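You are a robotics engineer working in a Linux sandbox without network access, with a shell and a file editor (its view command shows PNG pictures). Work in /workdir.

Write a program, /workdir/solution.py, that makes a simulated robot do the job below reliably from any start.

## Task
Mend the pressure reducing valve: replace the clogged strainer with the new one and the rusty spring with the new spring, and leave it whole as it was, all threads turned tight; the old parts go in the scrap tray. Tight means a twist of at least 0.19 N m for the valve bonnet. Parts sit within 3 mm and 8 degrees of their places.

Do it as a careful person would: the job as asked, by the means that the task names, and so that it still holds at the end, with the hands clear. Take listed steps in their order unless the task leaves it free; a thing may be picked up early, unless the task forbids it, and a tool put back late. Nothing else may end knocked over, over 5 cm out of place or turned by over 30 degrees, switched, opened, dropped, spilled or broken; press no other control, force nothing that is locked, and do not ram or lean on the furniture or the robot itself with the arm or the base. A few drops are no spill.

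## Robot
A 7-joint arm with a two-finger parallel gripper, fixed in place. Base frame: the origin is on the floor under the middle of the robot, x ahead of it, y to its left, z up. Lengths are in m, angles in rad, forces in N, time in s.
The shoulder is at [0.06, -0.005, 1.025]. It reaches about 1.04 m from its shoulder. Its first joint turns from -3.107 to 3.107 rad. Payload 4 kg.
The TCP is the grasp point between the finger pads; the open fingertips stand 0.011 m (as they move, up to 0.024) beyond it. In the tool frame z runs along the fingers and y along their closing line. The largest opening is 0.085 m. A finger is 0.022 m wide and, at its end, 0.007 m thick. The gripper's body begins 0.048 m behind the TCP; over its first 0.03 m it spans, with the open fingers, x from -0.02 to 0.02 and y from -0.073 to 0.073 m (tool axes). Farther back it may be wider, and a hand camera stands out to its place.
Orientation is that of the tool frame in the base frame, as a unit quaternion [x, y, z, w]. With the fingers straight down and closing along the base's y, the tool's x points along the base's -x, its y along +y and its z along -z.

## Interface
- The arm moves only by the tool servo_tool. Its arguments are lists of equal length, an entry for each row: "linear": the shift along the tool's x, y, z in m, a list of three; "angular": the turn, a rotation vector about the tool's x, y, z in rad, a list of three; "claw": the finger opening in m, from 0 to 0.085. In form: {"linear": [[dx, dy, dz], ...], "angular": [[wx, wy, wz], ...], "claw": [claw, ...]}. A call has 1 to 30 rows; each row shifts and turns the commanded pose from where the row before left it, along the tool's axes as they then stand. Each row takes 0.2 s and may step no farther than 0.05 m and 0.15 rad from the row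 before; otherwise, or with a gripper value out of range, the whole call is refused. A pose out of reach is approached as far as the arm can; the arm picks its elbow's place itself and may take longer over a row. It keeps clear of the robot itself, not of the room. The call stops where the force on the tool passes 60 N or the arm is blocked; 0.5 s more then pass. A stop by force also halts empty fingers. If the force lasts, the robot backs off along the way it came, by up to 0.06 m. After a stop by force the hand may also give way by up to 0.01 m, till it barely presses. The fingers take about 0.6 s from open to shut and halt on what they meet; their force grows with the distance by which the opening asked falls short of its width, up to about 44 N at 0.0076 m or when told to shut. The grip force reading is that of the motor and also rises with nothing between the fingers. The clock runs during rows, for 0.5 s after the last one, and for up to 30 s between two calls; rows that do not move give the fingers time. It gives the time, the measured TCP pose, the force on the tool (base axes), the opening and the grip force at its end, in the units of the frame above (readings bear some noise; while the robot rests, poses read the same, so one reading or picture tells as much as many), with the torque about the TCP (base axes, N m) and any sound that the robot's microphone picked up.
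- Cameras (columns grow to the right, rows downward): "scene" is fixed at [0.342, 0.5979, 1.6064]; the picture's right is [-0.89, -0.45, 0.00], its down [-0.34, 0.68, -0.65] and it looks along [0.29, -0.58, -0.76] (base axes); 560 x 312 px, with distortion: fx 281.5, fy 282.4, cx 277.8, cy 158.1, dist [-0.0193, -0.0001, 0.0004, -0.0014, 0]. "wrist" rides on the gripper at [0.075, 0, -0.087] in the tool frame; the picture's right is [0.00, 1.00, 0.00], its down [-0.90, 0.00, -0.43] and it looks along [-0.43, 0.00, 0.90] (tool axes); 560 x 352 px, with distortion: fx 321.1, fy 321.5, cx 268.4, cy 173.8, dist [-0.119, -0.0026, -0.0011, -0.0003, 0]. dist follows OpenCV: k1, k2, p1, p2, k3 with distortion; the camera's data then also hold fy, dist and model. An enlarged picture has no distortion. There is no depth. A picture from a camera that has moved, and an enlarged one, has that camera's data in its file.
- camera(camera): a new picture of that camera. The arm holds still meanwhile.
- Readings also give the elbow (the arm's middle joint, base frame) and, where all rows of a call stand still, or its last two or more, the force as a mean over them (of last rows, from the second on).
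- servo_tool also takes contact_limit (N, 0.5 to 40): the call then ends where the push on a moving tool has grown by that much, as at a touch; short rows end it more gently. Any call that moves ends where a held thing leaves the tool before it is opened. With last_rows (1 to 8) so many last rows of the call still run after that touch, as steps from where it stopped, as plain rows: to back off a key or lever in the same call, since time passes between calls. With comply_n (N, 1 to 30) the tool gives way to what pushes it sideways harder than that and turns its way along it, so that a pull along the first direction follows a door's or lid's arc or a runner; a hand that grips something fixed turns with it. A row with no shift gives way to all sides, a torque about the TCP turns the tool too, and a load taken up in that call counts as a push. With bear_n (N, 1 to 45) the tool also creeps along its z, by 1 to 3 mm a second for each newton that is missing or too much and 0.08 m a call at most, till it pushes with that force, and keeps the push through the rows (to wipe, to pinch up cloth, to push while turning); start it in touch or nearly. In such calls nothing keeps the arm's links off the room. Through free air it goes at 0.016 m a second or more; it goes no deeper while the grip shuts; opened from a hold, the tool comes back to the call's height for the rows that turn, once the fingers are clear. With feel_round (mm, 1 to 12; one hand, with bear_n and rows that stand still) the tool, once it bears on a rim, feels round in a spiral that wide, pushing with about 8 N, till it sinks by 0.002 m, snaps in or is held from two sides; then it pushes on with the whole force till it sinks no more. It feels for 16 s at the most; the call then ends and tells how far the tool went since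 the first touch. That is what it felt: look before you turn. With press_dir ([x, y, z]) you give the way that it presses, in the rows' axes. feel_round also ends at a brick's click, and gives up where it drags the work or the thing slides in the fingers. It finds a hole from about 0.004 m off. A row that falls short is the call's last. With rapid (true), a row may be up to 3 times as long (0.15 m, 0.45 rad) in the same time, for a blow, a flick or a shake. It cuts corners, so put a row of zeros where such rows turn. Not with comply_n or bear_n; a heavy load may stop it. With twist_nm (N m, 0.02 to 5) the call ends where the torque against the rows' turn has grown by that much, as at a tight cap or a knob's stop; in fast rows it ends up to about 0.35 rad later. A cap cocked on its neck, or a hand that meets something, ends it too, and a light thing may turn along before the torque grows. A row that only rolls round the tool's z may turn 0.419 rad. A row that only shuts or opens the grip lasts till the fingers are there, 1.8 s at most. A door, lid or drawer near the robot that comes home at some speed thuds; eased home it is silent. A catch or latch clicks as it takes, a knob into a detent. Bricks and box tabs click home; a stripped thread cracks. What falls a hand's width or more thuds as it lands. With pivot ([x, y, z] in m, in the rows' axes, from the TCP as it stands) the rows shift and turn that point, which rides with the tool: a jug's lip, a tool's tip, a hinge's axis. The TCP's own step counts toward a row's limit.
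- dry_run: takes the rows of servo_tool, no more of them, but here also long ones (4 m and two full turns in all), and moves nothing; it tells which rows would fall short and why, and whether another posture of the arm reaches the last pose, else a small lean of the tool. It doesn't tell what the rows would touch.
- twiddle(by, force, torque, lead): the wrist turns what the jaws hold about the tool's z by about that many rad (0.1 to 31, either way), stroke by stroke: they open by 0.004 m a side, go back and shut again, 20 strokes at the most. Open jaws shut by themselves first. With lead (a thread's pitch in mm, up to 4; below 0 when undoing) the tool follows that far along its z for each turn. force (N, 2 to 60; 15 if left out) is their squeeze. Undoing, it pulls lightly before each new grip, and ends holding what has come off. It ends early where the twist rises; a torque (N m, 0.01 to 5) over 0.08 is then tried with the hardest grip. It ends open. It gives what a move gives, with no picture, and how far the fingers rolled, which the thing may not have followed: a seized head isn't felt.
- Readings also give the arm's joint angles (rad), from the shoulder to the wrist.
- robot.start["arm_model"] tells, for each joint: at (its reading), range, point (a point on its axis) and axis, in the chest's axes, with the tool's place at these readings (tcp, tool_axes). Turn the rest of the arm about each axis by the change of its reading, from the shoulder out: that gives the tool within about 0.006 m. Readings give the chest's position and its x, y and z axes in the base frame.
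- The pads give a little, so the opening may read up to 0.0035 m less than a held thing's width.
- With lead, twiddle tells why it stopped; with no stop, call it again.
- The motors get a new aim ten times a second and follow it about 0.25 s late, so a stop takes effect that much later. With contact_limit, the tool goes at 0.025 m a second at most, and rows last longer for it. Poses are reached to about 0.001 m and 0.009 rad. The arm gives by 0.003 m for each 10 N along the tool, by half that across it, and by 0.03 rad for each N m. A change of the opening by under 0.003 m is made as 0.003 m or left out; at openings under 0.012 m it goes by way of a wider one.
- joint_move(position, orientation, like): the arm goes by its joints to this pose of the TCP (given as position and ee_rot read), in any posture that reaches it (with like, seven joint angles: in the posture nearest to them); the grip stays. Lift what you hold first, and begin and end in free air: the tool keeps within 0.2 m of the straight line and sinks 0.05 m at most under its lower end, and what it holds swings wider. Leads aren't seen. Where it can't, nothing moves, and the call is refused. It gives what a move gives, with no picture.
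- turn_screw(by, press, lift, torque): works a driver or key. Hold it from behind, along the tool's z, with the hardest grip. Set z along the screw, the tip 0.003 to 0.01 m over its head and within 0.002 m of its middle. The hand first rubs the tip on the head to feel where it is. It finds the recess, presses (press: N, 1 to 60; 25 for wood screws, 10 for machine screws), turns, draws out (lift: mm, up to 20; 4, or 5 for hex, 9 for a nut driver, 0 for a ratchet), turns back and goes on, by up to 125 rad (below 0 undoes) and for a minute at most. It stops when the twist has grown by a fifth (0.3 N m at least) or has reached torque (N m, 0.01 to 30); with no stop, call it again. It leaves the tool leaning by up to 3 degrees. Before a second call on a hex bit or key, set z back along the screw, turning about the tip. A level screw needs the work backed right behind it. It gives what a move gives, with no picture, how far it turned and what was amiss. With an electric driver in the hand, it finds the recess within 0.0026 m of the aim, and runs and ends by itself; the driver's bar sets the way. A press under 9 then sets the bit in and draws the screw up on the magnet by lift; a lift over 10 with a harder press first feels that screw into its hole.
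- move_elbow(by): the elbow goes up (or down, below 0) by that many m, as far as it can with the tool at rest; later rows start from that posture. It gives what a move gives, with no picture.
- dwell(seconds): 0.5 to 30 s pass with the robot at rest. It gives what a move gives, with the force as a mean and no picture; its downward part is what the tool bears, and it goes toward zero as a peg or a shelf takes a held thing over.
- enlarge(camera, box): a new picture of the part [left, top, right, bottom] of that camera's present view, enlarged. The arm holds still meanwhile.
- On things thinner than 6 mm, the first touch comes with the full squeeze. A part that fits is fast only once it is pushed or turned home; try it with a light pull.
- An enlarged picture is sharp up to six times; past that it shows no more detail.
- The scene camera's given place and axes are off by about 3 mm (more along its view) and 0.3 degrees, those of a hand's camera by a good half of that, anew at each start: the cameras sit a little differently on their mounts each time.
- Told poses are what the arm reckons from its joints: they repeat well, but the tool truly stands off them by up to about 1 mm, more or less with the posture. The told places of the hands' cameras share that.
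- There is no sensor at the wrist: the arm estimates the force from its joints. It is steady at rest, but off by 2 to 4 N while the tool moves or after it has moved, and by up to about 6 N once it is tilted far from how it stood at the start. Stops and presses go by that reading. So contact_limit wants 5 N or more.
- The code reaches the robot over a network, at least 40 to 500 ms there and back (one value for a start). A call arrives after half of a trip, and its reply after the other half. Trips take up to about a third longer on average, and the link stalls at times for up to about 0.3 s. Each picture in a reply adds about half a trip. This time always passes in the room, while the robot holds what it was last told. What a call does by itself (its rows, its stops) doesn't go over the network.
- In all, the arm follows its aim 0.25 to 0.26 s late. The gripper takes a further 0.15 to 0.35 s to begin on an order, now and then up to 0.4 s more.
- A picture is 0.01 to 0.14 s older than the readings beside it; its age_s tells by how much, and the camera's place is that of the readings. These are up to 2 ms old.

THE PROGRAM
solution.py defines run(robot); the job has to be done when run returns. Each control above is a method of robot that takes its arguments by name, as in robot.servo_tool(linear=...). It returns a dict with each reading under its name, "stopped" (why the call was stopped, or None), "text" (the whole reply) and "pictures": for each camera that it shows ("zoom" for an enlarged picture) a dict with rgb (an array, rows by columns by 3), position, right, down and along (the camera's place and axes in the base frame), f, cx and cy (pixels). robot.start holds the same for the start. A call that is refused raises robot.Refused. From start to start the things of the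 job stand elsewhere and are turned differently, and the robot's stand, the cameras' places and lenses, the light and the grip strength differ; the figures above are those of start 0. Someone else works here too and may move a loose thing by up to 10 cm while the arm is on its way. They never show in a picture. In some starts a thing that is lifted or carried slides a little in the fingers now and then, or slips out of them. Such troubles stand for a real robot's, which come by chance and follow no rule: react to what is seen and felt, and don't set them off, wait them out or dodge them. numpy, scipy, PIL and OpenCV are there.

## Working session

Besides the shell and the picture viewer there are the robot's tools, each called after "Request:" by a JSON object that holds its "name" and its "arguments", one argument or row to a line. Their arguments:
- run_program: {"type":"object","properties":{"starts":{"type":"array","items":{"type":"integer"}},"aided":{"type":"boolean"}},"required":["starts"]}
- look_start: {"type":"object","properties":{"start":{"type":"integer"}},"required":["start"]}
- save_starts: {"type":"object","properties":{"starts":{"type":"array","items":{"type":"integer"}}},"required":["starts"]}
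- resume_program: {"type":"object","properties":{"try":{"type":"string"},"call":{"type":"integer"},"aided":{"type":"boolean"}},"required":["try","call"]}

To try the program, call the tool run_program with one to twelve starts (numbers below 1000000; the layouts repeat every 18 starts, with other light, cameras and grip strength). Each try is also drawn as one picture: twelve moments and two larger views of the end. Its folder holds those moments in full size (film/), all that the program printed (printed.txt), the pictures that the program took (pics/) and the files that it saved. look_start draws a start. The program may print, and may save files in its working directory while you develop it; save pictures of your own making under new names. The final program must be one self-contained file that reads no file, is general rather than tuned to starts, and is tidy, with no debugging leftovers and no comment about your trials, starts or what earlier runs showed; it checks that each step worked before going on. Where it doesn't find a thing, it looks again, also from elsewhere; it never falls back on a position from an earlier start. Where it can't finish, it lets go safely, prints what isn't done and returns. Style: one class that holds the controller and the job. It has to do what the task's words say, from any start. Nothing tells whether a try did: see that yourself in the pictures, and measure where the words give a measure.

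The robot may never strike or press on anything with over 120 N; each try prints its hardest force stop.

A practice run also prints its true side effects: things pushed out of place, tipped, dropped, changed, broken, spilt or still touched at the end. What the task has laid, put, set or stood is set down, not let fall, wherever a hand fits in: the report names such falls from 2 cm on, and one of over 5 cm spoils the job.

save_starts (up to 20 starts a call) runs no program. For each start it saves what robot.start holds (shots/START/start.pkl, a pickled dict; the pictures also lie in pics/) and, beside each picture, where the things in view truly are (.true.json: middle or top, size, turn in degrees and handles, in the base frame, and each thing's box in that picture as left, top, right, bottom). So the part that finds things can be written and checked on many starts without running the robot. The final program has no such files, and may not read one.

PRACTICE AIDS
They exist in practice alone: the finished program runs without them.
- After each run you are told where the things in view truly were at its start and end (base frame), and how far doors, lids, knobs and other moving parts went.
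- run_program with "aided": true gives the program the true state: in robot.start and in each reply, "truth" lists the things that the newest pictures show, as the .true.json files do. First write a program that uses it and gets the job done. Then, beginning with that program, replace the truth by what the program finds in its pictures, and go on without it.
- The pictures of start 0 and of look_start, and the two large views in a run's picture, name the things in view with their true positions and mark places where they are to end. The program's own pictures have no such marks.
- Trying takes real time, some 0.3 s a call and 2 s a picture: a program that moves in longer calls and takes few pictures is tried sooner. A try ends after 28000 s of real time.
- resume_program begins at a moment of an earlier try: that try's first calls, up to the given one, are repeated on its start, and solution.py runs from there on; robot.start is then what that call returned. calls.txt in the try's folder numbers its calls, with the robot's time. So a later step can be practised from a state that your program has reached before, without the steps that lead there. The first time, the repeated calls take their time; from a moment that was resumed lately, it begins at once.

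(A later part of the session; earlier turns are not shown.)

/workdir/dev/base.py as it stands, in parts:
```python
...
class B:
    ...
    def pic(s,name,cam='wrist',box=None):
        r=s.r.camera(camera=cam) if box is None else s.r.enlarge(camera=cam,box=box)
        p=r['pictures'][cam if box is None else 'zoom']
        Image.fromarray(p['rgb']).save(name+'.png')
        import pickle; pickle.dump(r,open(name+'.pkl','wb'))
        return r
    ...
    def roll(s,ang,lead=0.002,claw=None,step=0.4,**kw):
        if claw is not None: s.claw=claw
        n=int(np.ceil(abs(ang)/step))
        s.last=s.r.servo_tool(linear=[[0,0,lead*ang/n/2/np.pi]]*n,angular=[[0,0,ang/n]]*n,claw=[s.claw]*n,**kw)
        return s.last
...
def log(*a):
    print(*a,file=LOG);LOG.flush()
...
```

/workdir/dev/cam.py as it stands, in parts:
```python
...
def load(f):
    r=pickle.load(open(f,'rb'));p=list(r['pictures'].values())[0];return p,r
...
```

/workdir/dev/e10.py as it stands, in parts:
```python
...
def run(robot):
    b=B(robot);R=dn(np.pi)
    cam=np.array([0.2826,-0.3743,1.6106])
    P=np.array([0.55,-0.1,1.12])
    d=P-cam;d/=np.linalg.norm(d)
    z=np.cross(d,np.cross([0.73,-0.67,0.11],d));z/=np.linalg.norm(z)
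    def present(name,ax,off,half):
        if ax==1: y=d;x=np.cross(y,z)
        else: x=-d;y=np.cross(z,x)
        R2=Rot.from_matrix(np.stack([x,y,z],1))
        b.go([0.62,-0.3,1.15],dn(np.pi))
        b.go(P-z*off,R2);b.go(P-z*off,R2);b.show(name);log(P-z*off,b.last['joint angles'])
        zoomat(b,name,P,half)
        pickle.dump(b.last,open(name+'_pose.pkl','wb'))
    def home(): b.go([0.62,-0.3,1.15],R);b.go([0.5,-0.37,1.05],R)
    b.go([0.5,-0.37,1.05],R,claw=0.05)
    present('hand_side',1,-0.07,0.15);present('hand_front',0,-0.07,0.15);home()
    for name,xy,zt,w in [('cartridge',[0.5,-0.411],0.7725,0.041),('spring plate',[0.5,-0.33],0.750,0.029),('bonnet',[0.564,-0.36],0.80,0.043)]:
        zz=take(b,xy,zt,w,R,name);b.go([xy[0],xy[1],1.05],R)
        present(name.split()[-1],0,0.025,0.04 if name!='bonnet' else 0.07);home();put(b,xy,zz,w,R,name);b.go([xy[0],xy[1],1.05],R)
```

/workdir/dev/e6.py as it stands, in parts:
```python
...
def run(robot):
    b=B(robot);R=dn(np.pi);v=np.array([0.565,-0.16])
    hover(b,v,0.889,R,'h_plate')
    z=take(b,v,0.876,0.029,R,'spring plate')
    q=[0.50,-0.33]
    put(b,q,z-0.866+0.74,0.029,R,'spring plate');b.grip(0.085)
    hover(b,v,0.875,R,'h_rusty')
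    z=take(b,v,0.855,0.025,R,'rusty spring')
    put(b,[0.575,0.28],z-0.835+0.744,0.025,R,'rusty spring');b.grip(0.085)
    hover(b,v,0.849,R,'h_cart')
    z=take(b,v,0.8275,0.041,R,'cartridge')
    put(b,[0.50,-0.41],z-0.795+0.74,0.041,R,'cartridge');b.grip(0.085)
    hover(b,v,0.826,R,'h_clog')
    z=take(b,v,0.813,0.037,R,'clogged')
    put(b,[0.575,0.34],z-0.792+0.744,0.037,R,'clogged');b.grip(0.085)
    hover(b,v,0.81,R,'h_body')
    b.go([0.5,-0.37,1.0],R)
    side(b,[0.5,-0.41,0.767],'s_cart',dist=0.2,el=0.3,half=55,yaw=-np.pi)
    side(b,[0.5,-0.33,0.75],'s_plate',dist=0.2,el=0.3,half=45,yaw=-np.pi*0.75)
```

```bash
cd /workdir/runs; for d in 018_start* 019_start*; do head -1 $d/log.txt | cut -c1-220; done; tail -8 018_start3/log.txt | cut -c1-260; grep survey 019_start17/log.txt | cut -c1-70; python3 - <<'E'
import pickle,numpy as np
from PIL import Image
rows=[]
for d in ['018_start3','019_start17']:
    D=pickle.load(open(d+'/data.pkl','rb'))['pics']
    ims=[]
    for p in D:
        im=np.zeros((352,560,3),'u1');a=p['pic']['rgb'][:352,:560];im[:a.shape[0],:a.shape[1]]=a;ims.append(im)
    print([(p['tag'],p['pic']['rgb'].shape[:2]) for p in D])
    if not rows: sel=[0,1,2,3,4,5,6,7,8,9,11,14]
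    else: sel=[1,4,12]
    rows+=[ims[i] for i in sel]
M=np.vstack([np.hstack(rows[i:i+3]) for i in range(0,15,3)])
Image.fromarray(M).resize((1344,1408)).save('../dev/a.png')
E
```

```text
[ 0.0755 -0.0002 -0.0863] [[-0.001, 1.0, -0.0], [-0.903, -0.001, -0.43], [-0.43, -0.0, 0.903]] 321.1 268.4 173.8 [-0.119  -0.0026 -0.0011 -0.0003  0.    ]
[ 0.0745  0.     -0.0862] [[0.001, 1.0, 0.001], [-0.903, 0.002, -0.43], [-0.43, -0.001, 0.902]] 321.1 268.4 173.8 [-0.119  -0.0026 -0.0011 -0.0003  0.    ]
[ 0.0752 -0.0006 -0.0867] [[0.001, 1.0, -0.0], [-0.902, 0.001, -0.432], [-0.432, 0.0, 0.902]] 321.1 268.4 173.8 [-0.119  -0.0026 -0.0011 -0.0003  0.    ]
[ 0.0761  0.0004 -0.0861] [[0.0, 1.0, -0.001], [-0.903, -0.0, -0.43], [-0.43, 0.001, 0.903]] 321.1 268.4 173.8 [-0.119  -0.0026 -0.0011 -0.0003  0.    ]
[ 0.0751 -0.0007 -0.0862] [[0.001, 1.0, 0.0], [-0.904, 0.001, -0.428], [-0.428, 0.0, 0.904]] 321.1 268.4 173.8 [-0.119  -0.0026 -0.0011 -0.0003  0.    ]
[ 0.0745 -0.0004 -0.0868] [[-0.001, 1.0, 0.001], [-0.903, -0.001, -0.429], [-0.429, -0.001, 0.903]] 321.1 268.4 173.8 [-0.119  -0.0026 -0.0011 -0.0003  0.    ]
[ 0.0747  0.0008 -0.0865] [[-0.001, 1.0, 0.001], [-0.903, 0.0, -0.429], [-0.429, -0.002, 0.903]] 321.1 268.4 173.8 [-0.119  -0.0026 -0.0011 -0.0003  0.    ]
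[ 0.0758 -0.0003 -0.0868] [[0.0, 1.0, -0.001], [-0.902, -0.0, -0.431], [-0.431, 0.001, 0.902]] 321.1 268.4 173.8 [-0.119  -0.0026 -0.0011 -0.0003  0.    ]
[ 0.0748 -0.0006 -0.0863] [[0.001, 1.0, 0.001], [-0.902, 0.001, -0.432], [-0.432, -0.0, 0.902]] 321.1 268.4 173.8 [-0.119  -0.0026 -0.0011 -0.0003  0.    ]
[ 0.0759  0.     -0.0866] [[-0.001, 1.0, -0.001], [-0.903, -0.001, -0.43], [-0.43, 0.001, 0.903]] 321.1 268.4 173.8 [-0.119  -0.0026 -0.0011 -0.0003  0.    ]
[ 0.0751 -0.0006 -0.0864] [[-0.0, 1.0, 0.002], [-0.903, 0.0, -0.43], [-0.43, -0.002, 0.903]] 321.1 268.4 173.8 [-0.119  -0.0026 -0.0011 -0.0003  0.    ]
[ 0.0757 -0.0009 -0.0859] [[0.001, 1.0, -0.001], [-0.902, 0.001, -0.431], [-0.431, 0.002, 0.902]] 321.1 268.4 173.8 [-0.119  -0.0026 -0.0011 -0.0003  0.    ]
[ 0.0744  0.     -0.0865] [[-0.001, 1.0, 0.001], [-0.903, -0.0, -0.431], [-0.431, -0.002, 0.903]] 321.1 268.4 173.8 [-0.119  -0.0026 -0.0011 -0.0003  0.    ]
[ 0.0753  0.0004 -0.0864] [[0.001, 1.0, 0.0], [-0.903, 0.001, -0.43], [-0.43, 0.0, 0.903]] 321.1 268.4 173.8 [-0.119  -0.0026 -0.0011 -0.0003  0.    ]
[ 0.0742  0.0001 -0.0864] [[-0.001, 1.0, -0.001], [-0.902, -0.001, -0.432], [-0.432, 0.0, 0.902]] 321.1 268.4 173.8 [-0.119  -0.0026 -0.0011 -0.0003  0.    ]
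{'name': 'new strainer', 'centre': [0.508, 0.126, 0.774], 'size': [0.037, 0.037, 0.034], 'yaw': -105.0, 'tilt': 0, 'foot_top_z': [0.757, 0.791]}
{'name': 'new spring', 'centre': [0.504, 0.022, 0.752], 'size': [0.026, 0.025, 0.04], 'yaw': -10.0, 'tilt': 90, 'foot_top_z': [0.736, 0.769]}
{'name': 'valve bonnet', 'centre': [0.615, -0.11, 0.853], 'size': [0.058, 0.058, 0.109], 'yaw': -90.0, 'tilt': 0, 'foot_top_z': [0.798, 0.907]}
{'name': 'scrap', 'top': [0.584, 0.352, 0.744], 'size': [0.144, 0.184], 'yaw': -95.0}
{'name': 'reducing valve stand', 'centre': [0.615, -0.11, 0.775], 'size': [0.22, 0.14, 0.07], 'yaw': -90.0, 'tilt': 0, 'foot_top_z': [0.74, 0.81]}
{'name': 'spares board', 'centre': [0.606, 0.121, 0.748], 'size': [0.17, 0.24, 0.017], 'yaw': -98.0, 'tilt': 0, 'foot_top_z': [0.74, 0.757]}
{'name': 'scrap tray', 'centre': [0.584, 0.352, 0.755], 'size': [0.15, 0.19, 0.03], 'yaw': -95.0, 'tilt': 0, 'foot_top_z': [0.74, 0.77]}
{'name': 'reducing valve leaflet', 'centre': [0.881, 0.156, 0.873], 'size': [0.42, 0.193, 0.265], 'yaw': -89.0, 'tilt': 0, 'foot_top_z': [0.74, 1.005]}
survey t 13.8 p [0.6258, -0.4483, 1.1394] yaw -3.14 F [0.8, -1.8, 1.2]
survey t 16.5 p [0.625, -0.1502, 1.1422] yaw 3.14 F [0.8, -1.8, 1.7] M
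survey t 19.1 p [0.6254, 0.1495, 1.1408] yaw 3.14 F [1.1, -1.6, 1.3] M
survey t 22.2 p [0.6252, 0.4186, 1.14] yaw -3.14 F [1.3, -0.6, 2.2] M 
[('first', (350, 560)), ('survey', (350, 560)), ('survey', (350, 560)), ('survey', (350, 560)), ('survey', (350, 560)), ('over new strainer', (350, 560)), ('hover new strainer', (350, 560)), ('wide new strainer', (350, 560)), ('over new spring', (350, 560)), ('hover new spring', (350, 560)), ('wide new spring', (350, 560)), ('bonnet 0.0', (350, 560)), ('bonnet 2.4', (350, 560)), ('bonnet -2.4', (350, 560)), ('bonnet top', (350, 560))]
[('first', (350, 560)), ('survey', (350, 560)), ('survey', (350, 560)), ('survey', (350, 560)), ('survey', (350, 560)), ('over new strainer', (350, 560)), ('hover new strainer', (350, 560)), ('wide new strainer', (350, 560)), ('over new spring', (350, 560)), ('hover new spring', (350, 560)), ('wide new spring', (350, 560)), ('bonnet 0.0', (350, 560)), ('bonnet 2.4', (350, 560)), ('bonnet -2.4', (350, 560)), ('bonnet top', (350, 560))]
```

View /workdir/dev/a.png

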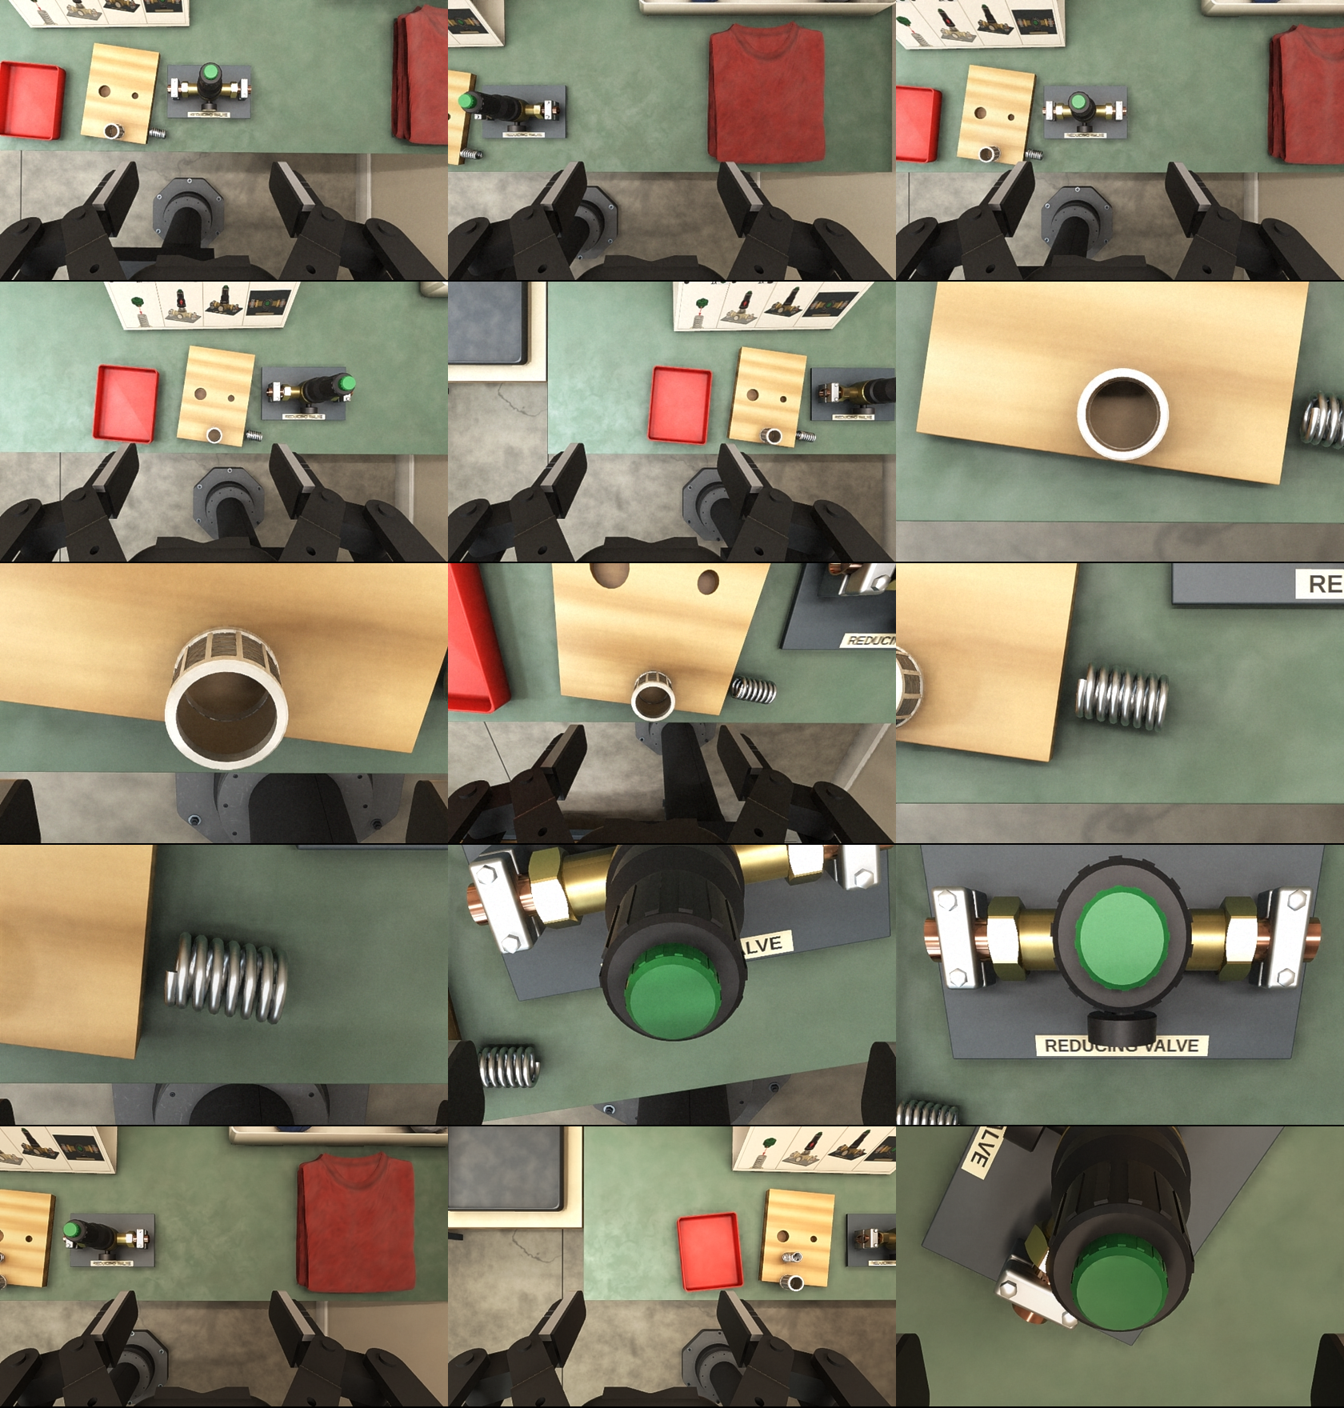

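```bash
cd /workdir; cat > dev/col.py <<'E'
import pickle,glob,numpy as np,cv2
from scipy.spatial.transform import Rotation as Rot
import matplotlib; matplotlib.use('Agg'); import matplotlib.pyplot as plt
E
python3 -c "import matplotlib" 2>&1; python3 - <<'E'
import pickle,glob,numpy as np,cv2
from scipy.spatial.transform import Rotation as Rot
def proj(p,P):
    d=np.array(P)-p['position'];w=d@p['along'];return d@p['right']/w*p['f']+p['cx'],d@p['down']/w*p.get('fy',p['f'])+p['cy']
def samp(p,P):
    u,v=proj(p,P);ok=(u>0)&(u<559)&(v>0)&(v<349)
    return cv2.GaussianBlur(p['rgb'],(0,0),1)[v[ok].astype(int),u[ok].astype(int)].astype(float)
def ch(c):
    l=np.log(c+6);return np.stack([l[...,0]-l[...,1],l[...,2]-l[...,1],l.mean(-1)],-1)
rng=np.random.default_rng(0)
for f in sorted(glob.glob('runs/01[89]_start*/data.pkl')):
    D=pickle.load(open(f,'rb'))['pics'];T={t['name']:t for d in D[::-1] for t in d['truth']}
    ms=[Rot.from_quat(d['rot']).inv().apply(d['pic']['position']-d['pos']) for d in D]
    p=D[3]['pic'];v=np.array(T['valve bonnet']['centre']);bo=np.array(T['spares board']['centre']);tr=np.array(T['scrap tray']['centre'])
    U=rng.uniform(-1,1,(300,3))
    b=ch(samp(p,[v[0]+.14,v[1]+.1,.74]+U*[.015,.1,0]));b2=ch(samp(D[1]['pic'],[v[0],v[1]-.25,.74]+U*[.1,.08,0]))
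    m=np.median(b,0)
    s=lambda c:'(%.2f %.2f %.2f)'%tuple(np.median(ch(c),0)-m)
    q=D[2]['pic']
    print(f[14:16],'mount sd',(np.std(ms,0)*1e3).round(2),'bench',m.round(2),'b2',(np.median(b2,0)-m).round(2),'wood',s(samp(p,[bo[0]+.06,bo[1],.757]+U*[.04,.05,0])),'tray',s(samp(p,[tr[0],tr[1],.744]+U*[.05,.05,0])),'knob',s(samp(q,[v[0],v[1],.907]+U*[.006,.006,0])),'stand',s(samp(q,[v[0]+.05,v[1]+.07,.745]+U*[.01,.02,0])))
E
```

```text
Traceback (most recent call last):
  File "<string>", line 1, in <module>
    import matplotlib
ModuleNotFoundError: No module named 'matplotlib'
0/ mount sd [0.56 0.49 0.38] bench [-0.05 -0.22  4.93] b2 [0.01 0.   0.04] wood (0.21 -0.12 0.36) tray (0.81 0.12 0.04) knob (-0.22 -0.14 0.25) stand (0.10 0.18 -0.00)
1/ mount sd [0.51 0.33 0.45] bench [-0.14 -0.17  4.95] b2 [ 0.01  0.01 -0.06] wood (0.25 -0.14 0.38) tray (0.84 0.14 0.09) knob (-0.24 -0.14 0.15) stand (0.10 0.18 -0.10)
2/ mount sd [0.33 0.4  0.28] bench [-0.03 -0.23  4.9 ] b2 [0.01 0.01 0.11] wood (0.22 -0.14 0.40) tray (0.69 0.13 0.18) knob (-0.25 -0.15 0.33) stand (0.10 0.18 0.07)
3/ mount sd [0.67 0.29 0.23] bench [-0.11 -0.18  5.03] b2 [ 0.01  0.01 -0.04] wood (0.22 -0.12 0.37) tray (0.70 0.14 0.13) knob (-0.24 -0.14 0.15) stand (0.09 0.18 -0.11)
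4/ mount sd [0.47 0.57 0.44] bench [-0.12 -0.19  4.93] b2 [0.01 0.01 0.01] wood (0.26 -0.14 0.37) tray (0.72 0.15 0.18) knob (-0.23 -0.13 0.21) stand (0.09 0.19 -0.04)
5/ mount sd [0.34 0.39 0.24] bench [-0.13 -0.16  4.77] b2 [0.01 0.   0.06] wood (0.29 -0.17 0.47) tray (0.88 0.13 0.23) knob (-0.25 -0.15 0.19) stand (0.09 0.18 -0.09)
6/ mount sd [0.47 0.49 0.22] bench [-0.08 -0.19  5.08] b2 [ 0.01  0.01 -0.01] wood (0.17 -0.09 0.32) tray (0.70 0.13 0.04) knob (-0.21 -0.10 0.17) stand (0.08 0.17 -0.08)
7/ mount sd [0.49 0.35 0.28] bench [-0.08 -0.25  4.87] b2 [ 0.01  0.   -0.05] wood (0.26 -0.20 0.41) tray (0.88 0.10 0.10) knob (-0.32 -0.20 0.12) stand (0.10 0.18 -0.12)
8/ mount sd [0.41 0.47 0.42] bench [-0.15 -0.12  4.94] b2 [0.01 0.01 0.02] wood (0.26 -0.14 0.38) tray (0.72 0.14 0.19) knob (-0.23 -0.13 0.15) stand (0.10 0.18 -0.10)
10 mount sd [0.39 0.31 0.27] bench [-0.03 -0.26  4.91] b2 [ 0.01  0.01 -0.01] wood (0.23 -0.14 0.38) tray (0.77 0.15 0.12) knob (-0.24 -0.14 0.20) stand (0.10 0.18 -0.06)
12 mount sd [0.38 0.46 0.4 ] bench [-0.06 -0.26  4.83] b2 [ 0.01  0.01 -0.07] wood (0.23 -0.16 0.40) tray (0.78 0.12 0.13) knob (-0.30 -0.19 0.15) stand (0.09 0.19 -0.07)
13 mount sd [0.53 0.47 0.33] bench [-0.07 -0.26  4.92] b2 [ 0.01  0.01 -0.03] wood (0.23 -0.13 0.39) tray (0.74 0.13 0.14) knob (-0.24 -0.14 0.29) stand (0.10 0.19 0.02)
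15 mount sd [0.42 0.2  0.36] bench [-0.13 -0.14  4.93] b2 [0.01 0.01 0.01] wood (0.28 -0.15 0.39) tray (0.86 0.14 0.14) knob (-0.25 -0.14 0.19) stand (0.10 0.19 -0.09)
17 mount sd [0.47 0.37 0.61] bench [-0.06 -0.26  4.92] b2 [ 0.01  0.   -0.12] wood (0.21 -0.14 0.40) tray (0.77 0.13 0.12) knob (-0.24 -0.16 0.11) stand (0.10 0.17 -0.14)
9/ mount sd [0.39 0.44 0.29] bench [-0.04 -0.2   5.04] b2 [0.   0.   0.02] wood (0.16 -0.08 0.35) tray (0.64 0.13 0.10) knob (-0.21 -0.11 0.22) stand (0.09 0.17 -0.01)
```

```bash
cd /workdir; python3 - <<'E'
import pickle,numpy as np,cv2
def ch(c):
    l=np.log(c+6.);return np.stack([l[...,0]-l[...,1],l[...,2]-l[...,1],l.mean(-1)],-1)
def L(f): return cv2.GaussianBlur(pickle.load(open(f,'rb'))['pictures']['zoom']['rgb'],(0,0),1)
def rep(f,bench,**boxes):
    c=ch(L('runs/'+f+'.pkl'));g=lambda b:c[b[1]:b[3],b[0]:b[2]].reshape(-1,3)
    m=np.median(g(bench),0)
    for n,b in boxes.items():
        x=g(b)-m;print(f,n,np.percentile(x,[10,50,90],axis=0).T.round(2).tolist())
rep('009_start2/held_rusty_spring',(420,100,540,170),side=(245,65,325,135),inner=(260,155,310,195))
rep('009_start2/held_clogged',(440,130,540,200),side=(240,40,330,85),ring=(260,92,310,103),inner=(240,150,330,200))
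rep('009_start2/held_spring_plate',(420,100,540,150),top=(245,90,325,180))
rep('009_start2/held_cartridge',(450,130,540,200),top=(215,100,350,180),body=(255,35,315,65))
rep('010_start2/h_cart2',(420,30,540,200),top=(225,110,330,180),shadow=(350,120,380,180),shadow2=(85,90,95,130),bonnet=(0,0,40,30))
rep('010_start2/h_plate2',(130,260,200,290),top=(240,135,320,195),bonnet=(420,60,460,140),stand=(10,20,50,150),shadow=(82,60,92,150),shadow2=(340,150,360,200))
rep('017_start0/h_spring',(400,220,450,320),side=(255,95,310,135),inner=(255,150,305,195),hole=(225,5,250,25),wood=(50,100,200,280),woodsh=(225,100,240,150))
rep('017_start5/h_strainer',(30,50,120,180),side=(240,68,305,90),ring=(255,97,290,105),inner=(240,120,305,190))
rep('017_start9/h_spring',(380,100,540,200),side=(255,85,305,120),inner=(255,135,305,180),wood=(20,20,200,150),floor=(100,280,150,340))
E
```

```text
009_start2/held_rusty_spring side [[0.74, 0.8, 0.85], [-0.38, -0.3, -0.22], [-1.26, -0.87, -0.58]]
009_start2/held_rusty_spring inner [[0.56, 0.66, 0.74], [-0.14, -0.06, 0.05], [-2.49, -2.32, -2.15]]
009_start2/held_clogged side [[0.52, 0.67, 0.71], [-0.42, -0.36, -0.3], [-0.86, -0.66, -0.51]]
009_start2/held_clogged ring [[0.47, 0.5, 0.53], [-0.36, -0.33, -0.32], [-0.23, -0.13, -0.06]]
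009_start2/held_clogged inner [[0.45, 0.53, 0.59], [-0.21, -0.11, -0.03], [-2.42, -2.26, -2.04]]
009_start2/held_spring_plate top [[-0.73, -0.4, -0.17], [-0.5, -0.29, -0.09], [-1.65, -0.89, -0.53]]
009_start2/held_cartridge top [[0.17, 0.22, 0.39], [-0.48, -0.2, -0.12], [-0.95, 0.13, 0.37]]
009_start2/held_cartridge body [[0.14, 0.17, 0.2], [0.05, 0.09, 0.13], [-1.49, -0.79, -0.5]]
010_start2/h_cart2 top [[0.03, 0.17, 0.34], [-0.42, -0.17, 0.12], [-0.26, 0.32, 0.54]]
010_start2/h_cart2 shadow [[0.01, 0.01, 0.02], [-0.01, -0.0, 0.0], [-0.4, -0.33, -0.24]]
010_start2/h_cart2 shadow2 [[-0.02, 0.01, 0.03], [-0.03, 0.02, 0.05], [-1.34, -0.89, -0.43]]
010_start2/h_cart2 bonnet [[0.15, 0.15, 0.16], [0.16, 0.17, 0.17], [-0.59, -0.32, -0.19]]
010_start2/h_plate2 top [[-0.71, -0.59, -0.43], [-0.45, -0.37, -0.29], [-0.64, -0.42, -0.27]]
010_start2/h_plate2 bonnet [[0.14, 0.16, 0.18], [0.1, 0.11, 0.13], [-1.36, -1.14, -0.87]]
010_start2/h_plate2 stand [[0.05, 0.07, 0.09], [0.17, 0.18, 0.19], [-0.23, -0.15, -0.09]]
010_start2/h_plate2 shadow [[0.02, 0.03, 0.04], [-0.02, -0.0, 0.01], [-0.61, -0.36, -0.31]]
010_start2/h_plate2 shadow2 [[0.0, 0.01, 0.02], [-0.03, -0.02, -0.01], [-0.67, -0.58, -0.48]]
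017_start0/h_spring side [[0.14, 0.18, 0.23], [-0.03, 0.04, 0.11], [0.06, 0.26, 0.4]]
017_start0/h_spring inner [[0.14, 0.18, 0.26], [-0.03, 0.07, 0.13], [-0.54, -0.26, 0.09]]
017_start0/h_spring hole [[0.35, 0.37, 0.39], [-0.12, -0.09, -0.08], [-0.67, -0.56, -0.48]]
017_start0/h_spring wood [[0.15, 0.24, 0.31], [-0.19, -0.14, -0.07], [0.06, 0.32, 0.44]]
017_start0/h_spring woodsh [[0.28, 0.29, 0.31], [-0.19, -0.17, -0.16], [0.09, 0.15, 0.22]]
017_start5/h_strainer side [[0.25, 0.3, 0.32], [-0.16, -0.13, -0.07], [-0.41, -0.31, 0.19]]
017_start5/h_strainer ring [[0.18, 0.19, 0.19], [0.02, 0.03, 0.04], [0.62, 0.63, 0.64]]
017_start5/h_strainer inner [[0.32, 0.38, 0.42], [-0.35, -0.23, -0.12], [-1.77, -1.24, -0.89]]
017_start9/h_spring side [[0.07, 0.11, 0.18], [-0.05, 0.03, 0.08], [-0.1, 0.14, 0.25]]
017_start9/h_spring inner [[0.06, 0.12, 0.2], [-0.01, 0.08, 0.13], [-0.44, -0.14, 0.16]]
017_start9/h_spring wood [[0.03, 0.09, 0.21], [-0.18, -0.08, 0.02], [0.14, 0.25, 0.33]]
017_start9/h_spring floor [[0.11, 0.12, 0.13], [0.08, 0.08, 0.09], [0.13, 0.2, 0.25]]
```

```bash
cd /workdir; cat > dev/v1.py <<'E'
"""Mends the pressure reducing valve: new strainer, new spring, bonnet tight, old parts in the tray.

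Every part is a solid of revolution. Its pose is found by fitting its outline to the edges in the
hand camera's pictures. A height map of the bench tells where the hand may grip, travel and set down.
"""
from collections import namedtuple
from types import SimpleNamespace

import cv2
import numpy as np
from scipy.spatial.transform import Rotation

MM = 0.001
DEG = np.pi / 180
UP = np.array([0.0, 0.0, 1.0])

# Heights of the workplace's surfaces, and footprints of the things on it.
BENCH, BOARD, TRAY_FLOOR, TRAY_RIM = 0.740, 0.757, 0.744, 0.770
BOARD_SIZE, TRAY_SIZE = (0.17, 0.24), (0.15, 0.19)

# Colours as (log red/green, log blue/green, log brightness) less the bench's: means and spreads.
TINTS = {
    "bench": [((0.0, 0.0, -0.2), (0.035, 0.04, 0.6))],
    "yellow": [((0.26, -0.15, 0.25), (0.06, 0.07, 0.3)), ((0.1, -0.1, 0.45), (0.06, 0.07, 0.15)),
               ((0.28, -0.4, -0.4), (0.09, 0.13, 0.6))],
    "grey": [((0.12, 0.15, -0.5), (0.05, 0.06, 1.2)), ((0.16, 0.05, 0.1), (0.05, 0.06, 0.6))],
    "green": [((-0.25, -0.15, 0.0), (0.08, 0.08, 0.6)), ((-0.6, -0.38, -0.7), (0.2, 0.14, 0.9))],
    "red": [((0.85, 0.13, 0.0), (0.25, 0.08, 0.5))],
    "rust": [((0.68, -0.3, -0.8), (0.15, 0.12, 0.7)), ((0.6, -0.08, -2.2), (0.12, 0.1, 0.4))],
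}

Pose = namedtuple("Pose", "foot axis")
Part = namedtuple("Part", "name outline inside height radius tints width hold seat rests")


def make_part(name, outline, tints=(), width=0, hold=0, seat=0.0, rests=(0,)):
    """A solid of revolution.

    outline: (radius, height) corners in mm, anticlockwise; width, hold: how wide it is where the
    fingers take it and how far up that is, in mm; seat: the height of its foot in the valve;
    rests: the tilts in degrees at which it lies still on a flat surface.
    """
    outline = np.array(outline, float)
    inside = np.zeros((480, 140), np.uint8)
    cv2.fillPoly(inside, [np.round(outline * 4 + (4, 8)).astype(np.int32)], 1)
    inside = cv2.erode(inside, np.ones((5, 5), np.uint8))
    inside[:, 4:7] = inside[:, 7:8]
    radius, height = outline.max(0) * MM
    return Part(name, outline * MM, inside.astype(np.float32), height, radius, tints, width * MM,
                hold * MM, seat, np.array(rests) * DEG)


SIEVE = [(15.6, 0), (18.8, 0), (18.8, 4), (18.8, 30), (18.8, 34), (15.6, 34)]
COIL = [(9, 1), (12.6, 1), (12.6, 39), (9, 39)]
OLD_STRAINER = make_part("clogged strainer", SIEVE, ("rust",), 38, 27, 0.792, (0, 90))
NEW_STRAINER = make_part("new strainer", SIEVE, ("grey",), 38, 27, 0.792, (0, 90))
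OLD_SPRING = make_part("rusty spring", COIL, ("rust",), 26, 25, 0.835, (0, 90))
NEW_SPRING = make_part("new spring", COIL, ("grey",), 26, 25, 0.835, (0, 90))
CARTRIDGE = make_part(
    "valve cartridge",
    [(0, 0), (12.5, 0), (14.7, 3), (14.7, 11.5), (12.3, 12.3), (12.3, 22.5), (14.7, 23), (14.7, 31),
     (20.4, 31), (20.4, 38), (20.4, 40), (7.9, 40), (7.9, 51.5), (6.2, 54), (0, 54)],
    ("grey", "yellow"), 41, 36, 0.795, (0, 78, 135, 180))
PLATE = make_part(
    "spring plate",
    [(0, 0), (6.2, 0), (7.9, 2.3), (7.9, 9), (14.5, 9), (14.5, 17.8), (5, 18), (5, 23), (0, 23)],
    ("green",), 29, 14, 0.866, (0, 47, 90, 150, 180))
BONNET = make_part(
    "valve bonnet",
    [(25, 0), (29, 0), (29, 13), (26, 14), (26, 41), (21, 51), (21, 95), (18, 98), (13.3, 98),
     (13.3, 107), (12, 109), (0, 109), (0, 92), (17, 92), (17, 48), (25, 38)],
    ("grey", "green"), 43, 64, 0.798, (0, 96, 112, 180))
BODY = make_part("valve body", [(0, 0), (27, 0), (27, 17), (25.8, 20), (21.2, 20), (19.7, 18.5),
                                (19.7, 2), (0, 2)], ("yellow",), seat=0.790)


def unit(v):
    return v / np.linalg.norm(v, axis=-1, keepdims=True)


def heading(angle):
    return np.array([np.cos(angle), np.sin(angle), 0.0])


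def wrap(angle):
    return (angle + np.pi) % (2 * np.pi) - np.pi


def tilt_of(pose):
    return np.arccos(np.clip(pose.axis[2], -1, 1))


def along(pose, height):
    return pose.foot + pose.axis * height


def middle(part, pose):
    return along(pose, part.height / 2)


def frame(axis):
    """Columns: two directions across the axis, and the axis."""
    side = unit(np.cross(axis, np.eye(3)[np.argmin(np.abs(axis))]))
    return np.column_stack([side, np.cross(axis, side), axis])


def revolve(r, h, angle):
    return np.stack(np.broadcast_arrays(r * np.cos(angle), r * np.sin(angle), h), -1).reshape(-1, 3)


def circle(r, spacing):
    return np.linspace(0, 2 * np.pi, max(8, int(2 * np.pi * r / spacing)), endpoint=False)


def stretches(part, spacing):
    """For each stretch of the outline: its direction, and (radius, height) points along it."""
    for a, b in zip(part.outline, np.roll(part.outline, -1, 0)):
        if max(a[0], b[0]) > 0:
            count = max(1, round(np.linalg.norm(b - a) / spacing))
            yield unit(b - a), a + (b - a) * (np.arange(count)[:, None] + 0.5) / count


def skin(part, pose, spacing):
    """Points all over a part's surface."""
    rings = [*part.outline, *(rh for _, run in stretches(part, spacing) for rh in run)]
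    points = np.vstack([revolve(r, h, circle(r, spacing)) for r, h in rings])
    return pose.foot + points @ frame(pose.axis).T


def in_sight(part, points, eye):
    """Which points the part itself leaves visible; points and eye are in the part's axes."""
    steps = np.linspace(0.2, 1, 28) ** 2 * np.hypot(part.height, 2 * part.radius) - 1.5 * MM
    rays = points[:, None] + unit(eye - points)[:, None] * steps[:, None]
    cells = np.stack([np.hypot(rays[..., 0], rays[..., 1]), rays[..., 2]], -1) * 4 / MM + (4, 8)
    return lookup(part.inside, cells).max(1) < 0.5


def contour(part, pose, eye, spacing):
    """Points and tangents of the rims and silhouettes that show from the eye."""
    axes = frame(pose.axis)
    eye = (eye - pose.foot) @ axes
    away, bearing = np.hypot(eye[0], eye[1]) + 1e-9, np.arctan2(eye[1], eye[0])
    points, tangents = [], []
    for r, h in part.outline[part.outline[:, 0] > 0]:
        angle = circle(r, spacing)
        points.append(revolve(r, h, angle))
        tangents.append(revolve(1, 0, angle + np.pi / 2))
    for (dr, dh), run in stretches(part, spacing / 2):
        if dh > 0.5:
            cosine = (run[:, 0] + dr / dh * (eye[2] - run[:, 1])) / away
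            r, h = run[np.abs(cosine) < 1].T
            for sign in (-1, 1):
                angle = bearing + sign * np.arccos(cosine[np.abs(cosine) < 1])
                points.append(revolve(r, h, angle))
                tangents.append(revolve(dr, dh, angle))
    points, tangents = np.vstack(points), np.vstack(tangents)
    seen = in_sight(part, points, eye)
    return pose.foot + points[seen] @ axes.T, tangents[seen] @ axes.T


def face(part, pose, eye):
    """Points spread over the surface that shows from the eye."""
    axes = frame(pose.axis)
    spacing = part.radius / 2.5
    eye = (eye - pose.foot) @ axes
    points = []
    for (dr, dh), run in stretches(part, spacing):
        for r, h in run:
            angle = circle(r, spacing)
            ring = revolve(r, h, angle)
            points.append(ring[np.sum(unit(eye - ring) * revolve(dh, -dr, angle), 1) > 0.45])
    points = np.vstack(points)
    return pose.foot + points[in_sight(part, points, eye)] @ axes.T


def resting(part, xy, ground, tilt, bearing):
    """The pose of a part that rests on level ground with its middle over xy."""
    axis = heading(bearing) * np.sin(tilt) + UP * np.cos(tilt)
    low = np.min(part.outline[:, 1] * np.cos(tilt) - part.outline[:, 0] * np.sin(tilt))
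    foot = np.array([*xy[:2], 0.0]) - axis * part.height / 2
    foot[2] = ground - (low if tilt else 0)
    return Pose(foot, axis)


def lookup(image, uv):
    """Reads an image at pixel positions; 0 outside it."""
    flat = np.asarray(uv, np.float32).reshape(-1, uv.shape[-2], 2)
    return cv2.remap(image, flat, None, cv2.INTER_LINEAR).reshape(uv.shape[:-1] + image.shape[2:])


def project(view, points):
    local = (points - view.eye) @ view.axes.T
    return local[..., :2] / np.maximum(local[..., 2:], 0.01) * view.focal + view.centre


def normals_in(view, points, tangents):
    step = unit(project(view, points + tangents * 1e-4) - project(view, points) + 1e-12)
    return np.stack([-step[:, 1], step[:, 0]], -1)


def chroma(rgb):
    logs = np.log(cv2.GaussianBlur(rgb.astype(np.float32), (0, 0), 1.2) + 6)
    return np.stack([logs[..., 0] - logs[..., 1], logs[..., 2] - logs[..., 1], logs.mean(2)], -1)


def bench_tone(rgb):
    """The bench's colour: that of the widest greenish area in a picture."""
    tones = chroma(rgb).reshape(-1, 3)
    tones = tones[tones[:, 2] > 4]
    greenish = tones[:, 0] + tones[:, 1] / 2
    return np.median(tones[greenish < np.percentile(greenish, 10) + 0.05], 0)


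def make_view(picture, tone):
    """A picture's camera, its edges (as a structure tensor) and the share of each tint."""
    rgb = picture["rgb"]
    logs = np.log(cv2.GaussianBlur(rgb.astype(np.float32), (0, 0), 1.0) + 25)
    gx, gy = cv2.Sobel(logs, -1, 1, 0, scale=1 / 8), cv2.Sobel(logs, -1, 0, 1, scale=1 / 8)
    tensor = np.stack([(gx * gx).mean(2), (gx * gy).mean(2), (gy * gy).mean(2)], -1)
    tones = chroma(rgb) - tone
    odds = {name: sum((1 + np.sum(((tones - mean) / spread) ** 2, 2) / 6) ** -5 for mean, spread in modes)
            for name, modes in TINTS.items()}
    odds["bench"] *= rgb[..., 0] < 235
    total = sum(odds.values())
    return SimpleNamespace(
        eye=np.array(picture["position"], float), focal=np.array([picture["f"], picture.get("fy", picture["f"])]),
        axes=np.array([picture["right"], picture["down"], picture["along"]], float),
        centre=np.array([picture["cx"], picture["cy"]]), tensor=tensor, spread={},
        tints={name: (value / total).astype(np.float32) for name, value in odds.items()},
        clear=np.ones(rgb.shape[:2], np.float32))


def blot_out(mask, view, points, grow=0):
    """Clears the part of a mask that some convex thing covers in the picture."""
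    hull = cv2.convexHull(np.clip(project(view, points), -4000, 4000).round().astype(np.int32))
    cv2.fillConvexPoly(mask, hull, 0)
    if grow:
        cv2.polylines(mask, [hull], True, 0, 2 * grow)


def edginess(tensor, normal):
    """From 0 to 1, how clearly an edge with that normal shows; and how steep it is."""
    total = tensor[..., 0] + tensor[..., 2]
    across = (tensor[..., 0] * normal[..., 0] ** 2 + tensor[..., 2] * normal[..., 1] ** 2
              + 2 * tensor[..., 1] * normal[..., 0] * normal[..., 1])
    return np.maximum(5 * across - 4 * total, 0) / (total + 0.025 ** 2), np.sqrt(total)


def spread_edges(view, pixels):
    """Edginess for twelve directions, each spread over some pixels."""
    if pixels not in view.spread:
        disc = cv2.getStructuringElement(cv2.MORPH_ELLIPSE, (2 * pixels + 1,) * 2)
        smooth = cv2.GaussianBlur(view.tensor, (0, 0), 0.5 + pixels / 4)
        layers = [edginess(smooth, heading(k * np.pi / 12))[0].astype(np.float32) for k in range(12)]
        view.spread[pixels] = [cv2.dilate(layer, disc) for layer in layers]
    return view.spread[pixels]


def rate(views, part, pose, shifts, leeway):
    """For each shift of the pose: how well the edges agree, and how well the colours do."""
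    edges, colours, shown = (np.zeros(len(shifts)) for _ in range(3))
    for view in views:
        points, tangents = contour(part, pose, view.eye, part.radius / 4)
        normals = normals_in(view, points, tangents)
        bins = np.round(np.arctan2(normals[:, 1], normals[:, 0]) * 12 / np.pi).astype(int) % 12
        uv = project(view, points + shifts[:, None])
        clear = lookup(view.clear, uv)
        layers = spread_edges(view, round(leeway * view.focal[0] / np.linalg.norm(pose.foot - view.eye)))
        for k in np.unique(bins):
            match = lookup(layers[k], uv[:, bins == k]) - 0.4 * lookup(layers[(k + 6) % 12], uv[:, bins == k])
            edges += np.sum(match * clear[:, bins == k], 1) / len(points)
        uv = project(view, face(part, pose, view.eye) + shifts[:, None])
        colours += sum(lookup(view.tints[tint], uv) for tint in part.tints).mean(1) * clear.mean(1)
        shown += clear.mean(1)
    shown = np.maximum(shown, 0.7)
    return edges / shown, colours / shown


def merit(edges, colours):
    return edges * np.minimum(1, 0.2 + 1.6 * colours)


def refine(views, part, pose, slack, axes=np.eye(3), reaches=(2, 1.4, 1, 0.7, 0.5, 0.4, 0.4)):
    """Draws the part's contour onto the nearest edges.

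    slack: how far the pose may shift along the axes (mm) and turn about them (degrees).
    """
    both = np.kron(np.eye(2), axes)
    prior = both @ np.diag((np.array(slack) * np.repeat([MM, DEG], 3)) ** -2.0) @ both.T
    moved = np.zeros(6)
    for reach in np.array(reaches) * MM:
        centre = middle(part, pose)
        normal, pull = prior.copy(), -prior @ moved
        for view in views:
            points, tangents = contour(part, pose, view.eye, part.radius / 8)
            normals, uv = normals_in(view, points, tangents), project(view, points)
            scale = view.focal[0] / ((points - view.eye) @ view.axes[2])
            offsets = np.linspace(-2.5, 2.5, 21) * np.maximum(reach, 1 / scale[:, None])
            probes = uv[:, None] + normals[:, None] * (offsets * scale[:, None])[..., None]
            clarity, steepness = edginess(lookup(view.tensor, probes), normals[:, None])
            clarity *= np.exp(-np.linspace(-2.5, 2.5, 21) ** 2 / 2) * lookup(view.clear, probes)
            votes = clarity * steepness ** 2 + 1e-12
            misses = np.sum(votes * offsets, 1) / votes.sum(1)
            weights = clarity.max(1) * 30 / len(points) / (0.4 * MM + reach / 2) ** 2
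            outward = normals @ view.axes[:2]
            outward -= np.sum(normals * (uv - view.centre) / view.focal, 1)[:, None] * view.axes[2]
            rows = np.hstack([outward, np.cross(points - centre, outward)])
            normal += rows.T @ (rows * weights[:, None])
            pull += rows.T @ (misses * weights)
        step = np.linalg.solve(normal, pull)
        moved += step
        axis = Rotation.from_rotvec(step[3:]).apply(pose.axis)
        pose = Pose(centre + step[:3] - axis * part.height / 2, axis)
    return pose


def grid(span, step, heights=(0,)):
    ticks = np.arange(-round(span / step), round(span / step) + 1) * step
    return np.stack(np.meshgrid(ticks, ticks, heights), -1).reshape(-1, 3)


def search(views, part, guesses, shifts, leeway, keep):
    """The best few poses among all guesses under all shifts, each with its merit."""
    found = []
    for guess in guesses:
        merits = merit(*rate(views, part, guess, shifts, leeway))
        found.append((merits.max(), Pose(guess.foot + shifts[merits.argmax()], guess.axis)))
    return sorted(found, key=lambda entry: -entry[0])[:keep]


def verdict(views, part, pose):
    return merit(*rate(views, part, pose, np.zeros((1, 3)), 0.6 * MM))[0]
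E
cat > dev/tools.py <<'E'
import pickle,glob,numpy as np,cv2,time
from PIL import Image
def draw(S,pic,view,part,poses,cols=((255,0,255),(0,255,255),(255,255,0)),txt=''):
    im=np.zeros((352,560,3),'u1');a=pic['rgb'][:352,:560];im[:a.shape[0],:a.shape[1]]=a
    for pose,c in zip(poses,cols):
        if pose is None: continue
        P,_=S.contour(part,pose,view.eye,0.0012)
        for u,v in S.project(view,P).round().astype(int):
            if 0<=u<560 and 0<=v<352: im[v,u]=c
    cv2.putText(im,txt,(3,14),0,0.5,(255,255,0),1)
    return im
def tint_img(view):
    C=dict(bench=(60,110,80),yellow=(240,200,60),grey=(200,200,220),green=(0,255,0),red=(255,0,0),rust=(120,60,0))
    im=np.zeros((352,560,3),'u1');a=(sum(view.tints[k][...,None]*np.array(c) for k,c in C.items())*(0.4+0.6*view.clear[...,None])).astype('u1')[:352,:560];im[:a.shape[0],:a.shape[1]]=a
    return im
def sheet(ims,cols,out,scale=1):
    ims=list(ims)+[np.zeros_like(ims[0])]*(-len(ims)%cols)
    M=np.vstack([np.hstack(ims[i:i+cols]) for i in range(0,len(ims),cols)])
    Image.fromarray(M).resize((int(M.shape[1]*scale),int(M.shape[0]*scale)),Image.LANCZOS).save(out)
E
cat > dev/t1.py <<'E'
from tools import *
import v1 as S
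from v1 import *
ims=[]
for f in sorted(glob.glob('../runs/01[89]_start*/data.pkl')):
    D=pickle.load(open(f,'rb'))['pics'];tone=bench_tone(D[0]['pic']['rgb'])
    out=f[17:19]+' '+str(tone.round(2));t0=time.time()
    for d in D:
        part={'hover new strainer':NEW_STRAINER,'hover new spring':NEW_SPRING}.get(d['tag'],BONNET if d['tag'].startswith('bonnet') else None)
        if part is None: continue
        T={t['name']:t for t in d['truth']}
        if part.name not in T: continue
        t=T[part.name]
        if t['tilt']>5: continue
        v=make_view(d['pic'],tone);foot=np.array([*t['centre'][:2],t['foot_top_z'][0]])
        (m,p),=search([v],part,[Pose(foot+[.004,-.003,0],UP)],grid(.03,.002),.0012,1)
        p=refine([v],part,p,(9,9,.1,.1,.1,.1))
        e,c=rate([v],part,p,np.zeros((1,3)),.0006)
        out+=' |%s %s %.2f %.2f'%(part.name.split()[1][:3],((p.foot-foot)[:2]*1e3).round(1),e[0],c[0])
        if f[17:19] in('0/','9/') and d['tag'] not in('bonnet 2.4','bonnet -2.4','bonnet top'): ims+=[draw(S,d['pic'],v,part,[p]),tint_img(v)]
    print(out)
print(time.time()-t0)
sheet(ims[0:6:2]+ims[1:6:2]+ims[6::2]+ims[7::2],3,'a.png')
E
cd dev; python3 t1.py
```

```text
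0/ [-0.05 -0.23  4.9 ] |str [-0.8 -0.3] 0.56 0.26 |spr [-1.2 -0.6] 0.74 0.89 |bon [-0.7 -0.6] 0.76 0.93 |bon [0.2 0.4] 0.71 0.90 |bon [-0.6  0.8] 0.73 0.91 |bon [-0.3 -0.6] 0.62 0.99
1/ [-0.15 -0.17  4.89] |str [2.4 1.2] 0.88 0.75 |bon [3.5 0.2] 0.78 0.90 |bon [-1.5  1.5] 0.75 0.88 |bon [-1.1 -2.1] 0.75 0.89 |bon [2.6 1.6] 0.67 0.99
2/ [-0.04 -0.23  4.9 ] |str [-0.8 -1.1] 0.86 0.65 |spr [-2.3 -1.7] 0.57 0.87 |bon [-0.2 -0.7] 0.72 0.93 |bon [0.8 0. ] 0.69 0.90 |bon [0.3 1.4] 0.72 0.89 |bon [ 0.1 -0.8] 0.55 0.99
3/ [-0.12 -0.18  4.97] |str [0.3 0.5] 0.83 0.71 |bon [0.6 0.4] 0.79 0.89 |bon [-2.4  1.7] 0.77 0.87 |bon [-2.2 -0.9] 0.75 0.88 |bon [-0.7  0.5] 0.76 0.99
4/ [-0.13 -0.19  4.95] |spr [-0.5 -0.5] 0.67 0.90 |bon [ 0.3 -1.3] 0.73 0.89 |bon [ 0.5 -1.3] 0.70 0.90 |bon [ 0.8 -1.4] 0.70 0.90 |bon [ 0.2 -0.9] 0.59 0.99
5/ [-0.14 -0.16  4.69] |str [1.8 1.4] 0.83 0.71 |spr [1.  1.3] 0.53 0.89 |bon [1.8 1.6] 0.77 0.88 |bon [-2.4 -1.3] 0.74 0.89 |bon [ 0.5 -3.3] 0.74 0.93 |bon [0.1 2. ] 0.72 0.98
6/ [-0.09 -0.2   5.09] |str [2.5 2. ] 0.84 0.73 |spr [2.9 1.7] 0.58 0.98 |bon [1.9 1.9] 0.80 0.90 |bon [-2.3  1.2] 0.76 0.88 |bon [-0.8 -1.7] 0.75 0.90 |bon [0.7 2.3] 0.74 0.99
7/ [-0.09 -0.25  4.77] |str [-0.8 -0.1] 0.87 0.67 |spr [-0.6  0.3] 0.61 0.97 |bon [-0.7  0.7] 0.73 0.85 |bon [ 0.3 -0.2] 0.72 0.88 |bon [0.7 0.7] 0.70 0.93 |bon [-0.4  0.6] 0.59 0.98
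8/ [-0.15 -0.12  4.94] |str [1.5 0.1] 0.85 0.68 |spr [ 0.8 -0.2] 0.71 0.96 |bon [ 2.3 -0.6] 0.73 0.88 |bon [-0.5  0. ] 0.72 0.90 |bon [-0.1 -1.8] 0.71 0.91 |bon [ 2.6 -0.3] 0.56 0.99
10 [-0.03 -0.26  4.86] |str [ 1.1 -0.5] 0.85 0.74 |spr [ 1.3 -0.7] 0.60 0.95 |bon [ 0.7 -0.6] 0.73 0.88 |bon [-1.3  1.8] 0.71 0.85 |bon [-2.4  0. ] 0.71 0.89 |bon [ 0.5 -0.2] 0.63 0.98
12 [-0.07 -0.25  4.83] |str [-0.7 -1.9] 0.87 0.68 |spr [-2.9 -1.7] 0.61 0.67 |bon [-1.4 -0.7] 0.78 0.91 |bon [ 0.7 -1.9] 0.75 0.92 |bon [ 0.8 -0.6] 0.73 0.93 |bon [-2.2 -1.4] 0.69 0.98
13 [-0.08 -0.26  4.79] |str [-0.7 -0.5] 0.85 0.68 |spr [-1.3 -0.2] 0.57 0.85 |bon [-0.6 -0.5] 0.79 0.90 |bon [-1.  -0.9] 0.75 0.89 |bon [-0.5 -1.1] 0.75 0.91 |bon [-1.5 -0.4] 0.73 0.99
15 [-0.13 -0.13  4.88] |str [ 1.3 -0.8] 0.84 0.70 |bon [ 1.8 -0.8] 0.75 0.93 |bon [0.4 1.2] 0.72 0.90 |bon [-1.1 -0.4] 0.69 0.94 |bon [ 1.9 -0.7] 0.63 0.99
17 [-0.06 -0.26  4.84] |str [0.2 1.6] 0.88 0.82 |spr [-1.   2.1] 0.47 0.77 |bon [0.  1.7] 0.81 0.89 |bon [-1. -0.] 0.78 0.89 |bon [ 0.1 -0.2] 0.78 0.94 |bon [-1.5  1.5] 0.72 0.99
9/ [-0.05 -0.2   5.03] |str [3.6 2.6] 0.89 0.83 |spr [2.2 2.3] 0.52 0.80 |bon [4.3 1.5] 0.79 0.87 |bon [-1.6  2.5] 0.80 0.90 |bon [-0.6 -2. ] 0.78 0.89 |bon [2.7 2.9] 0.68 0.99
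1.2608404159545898
```

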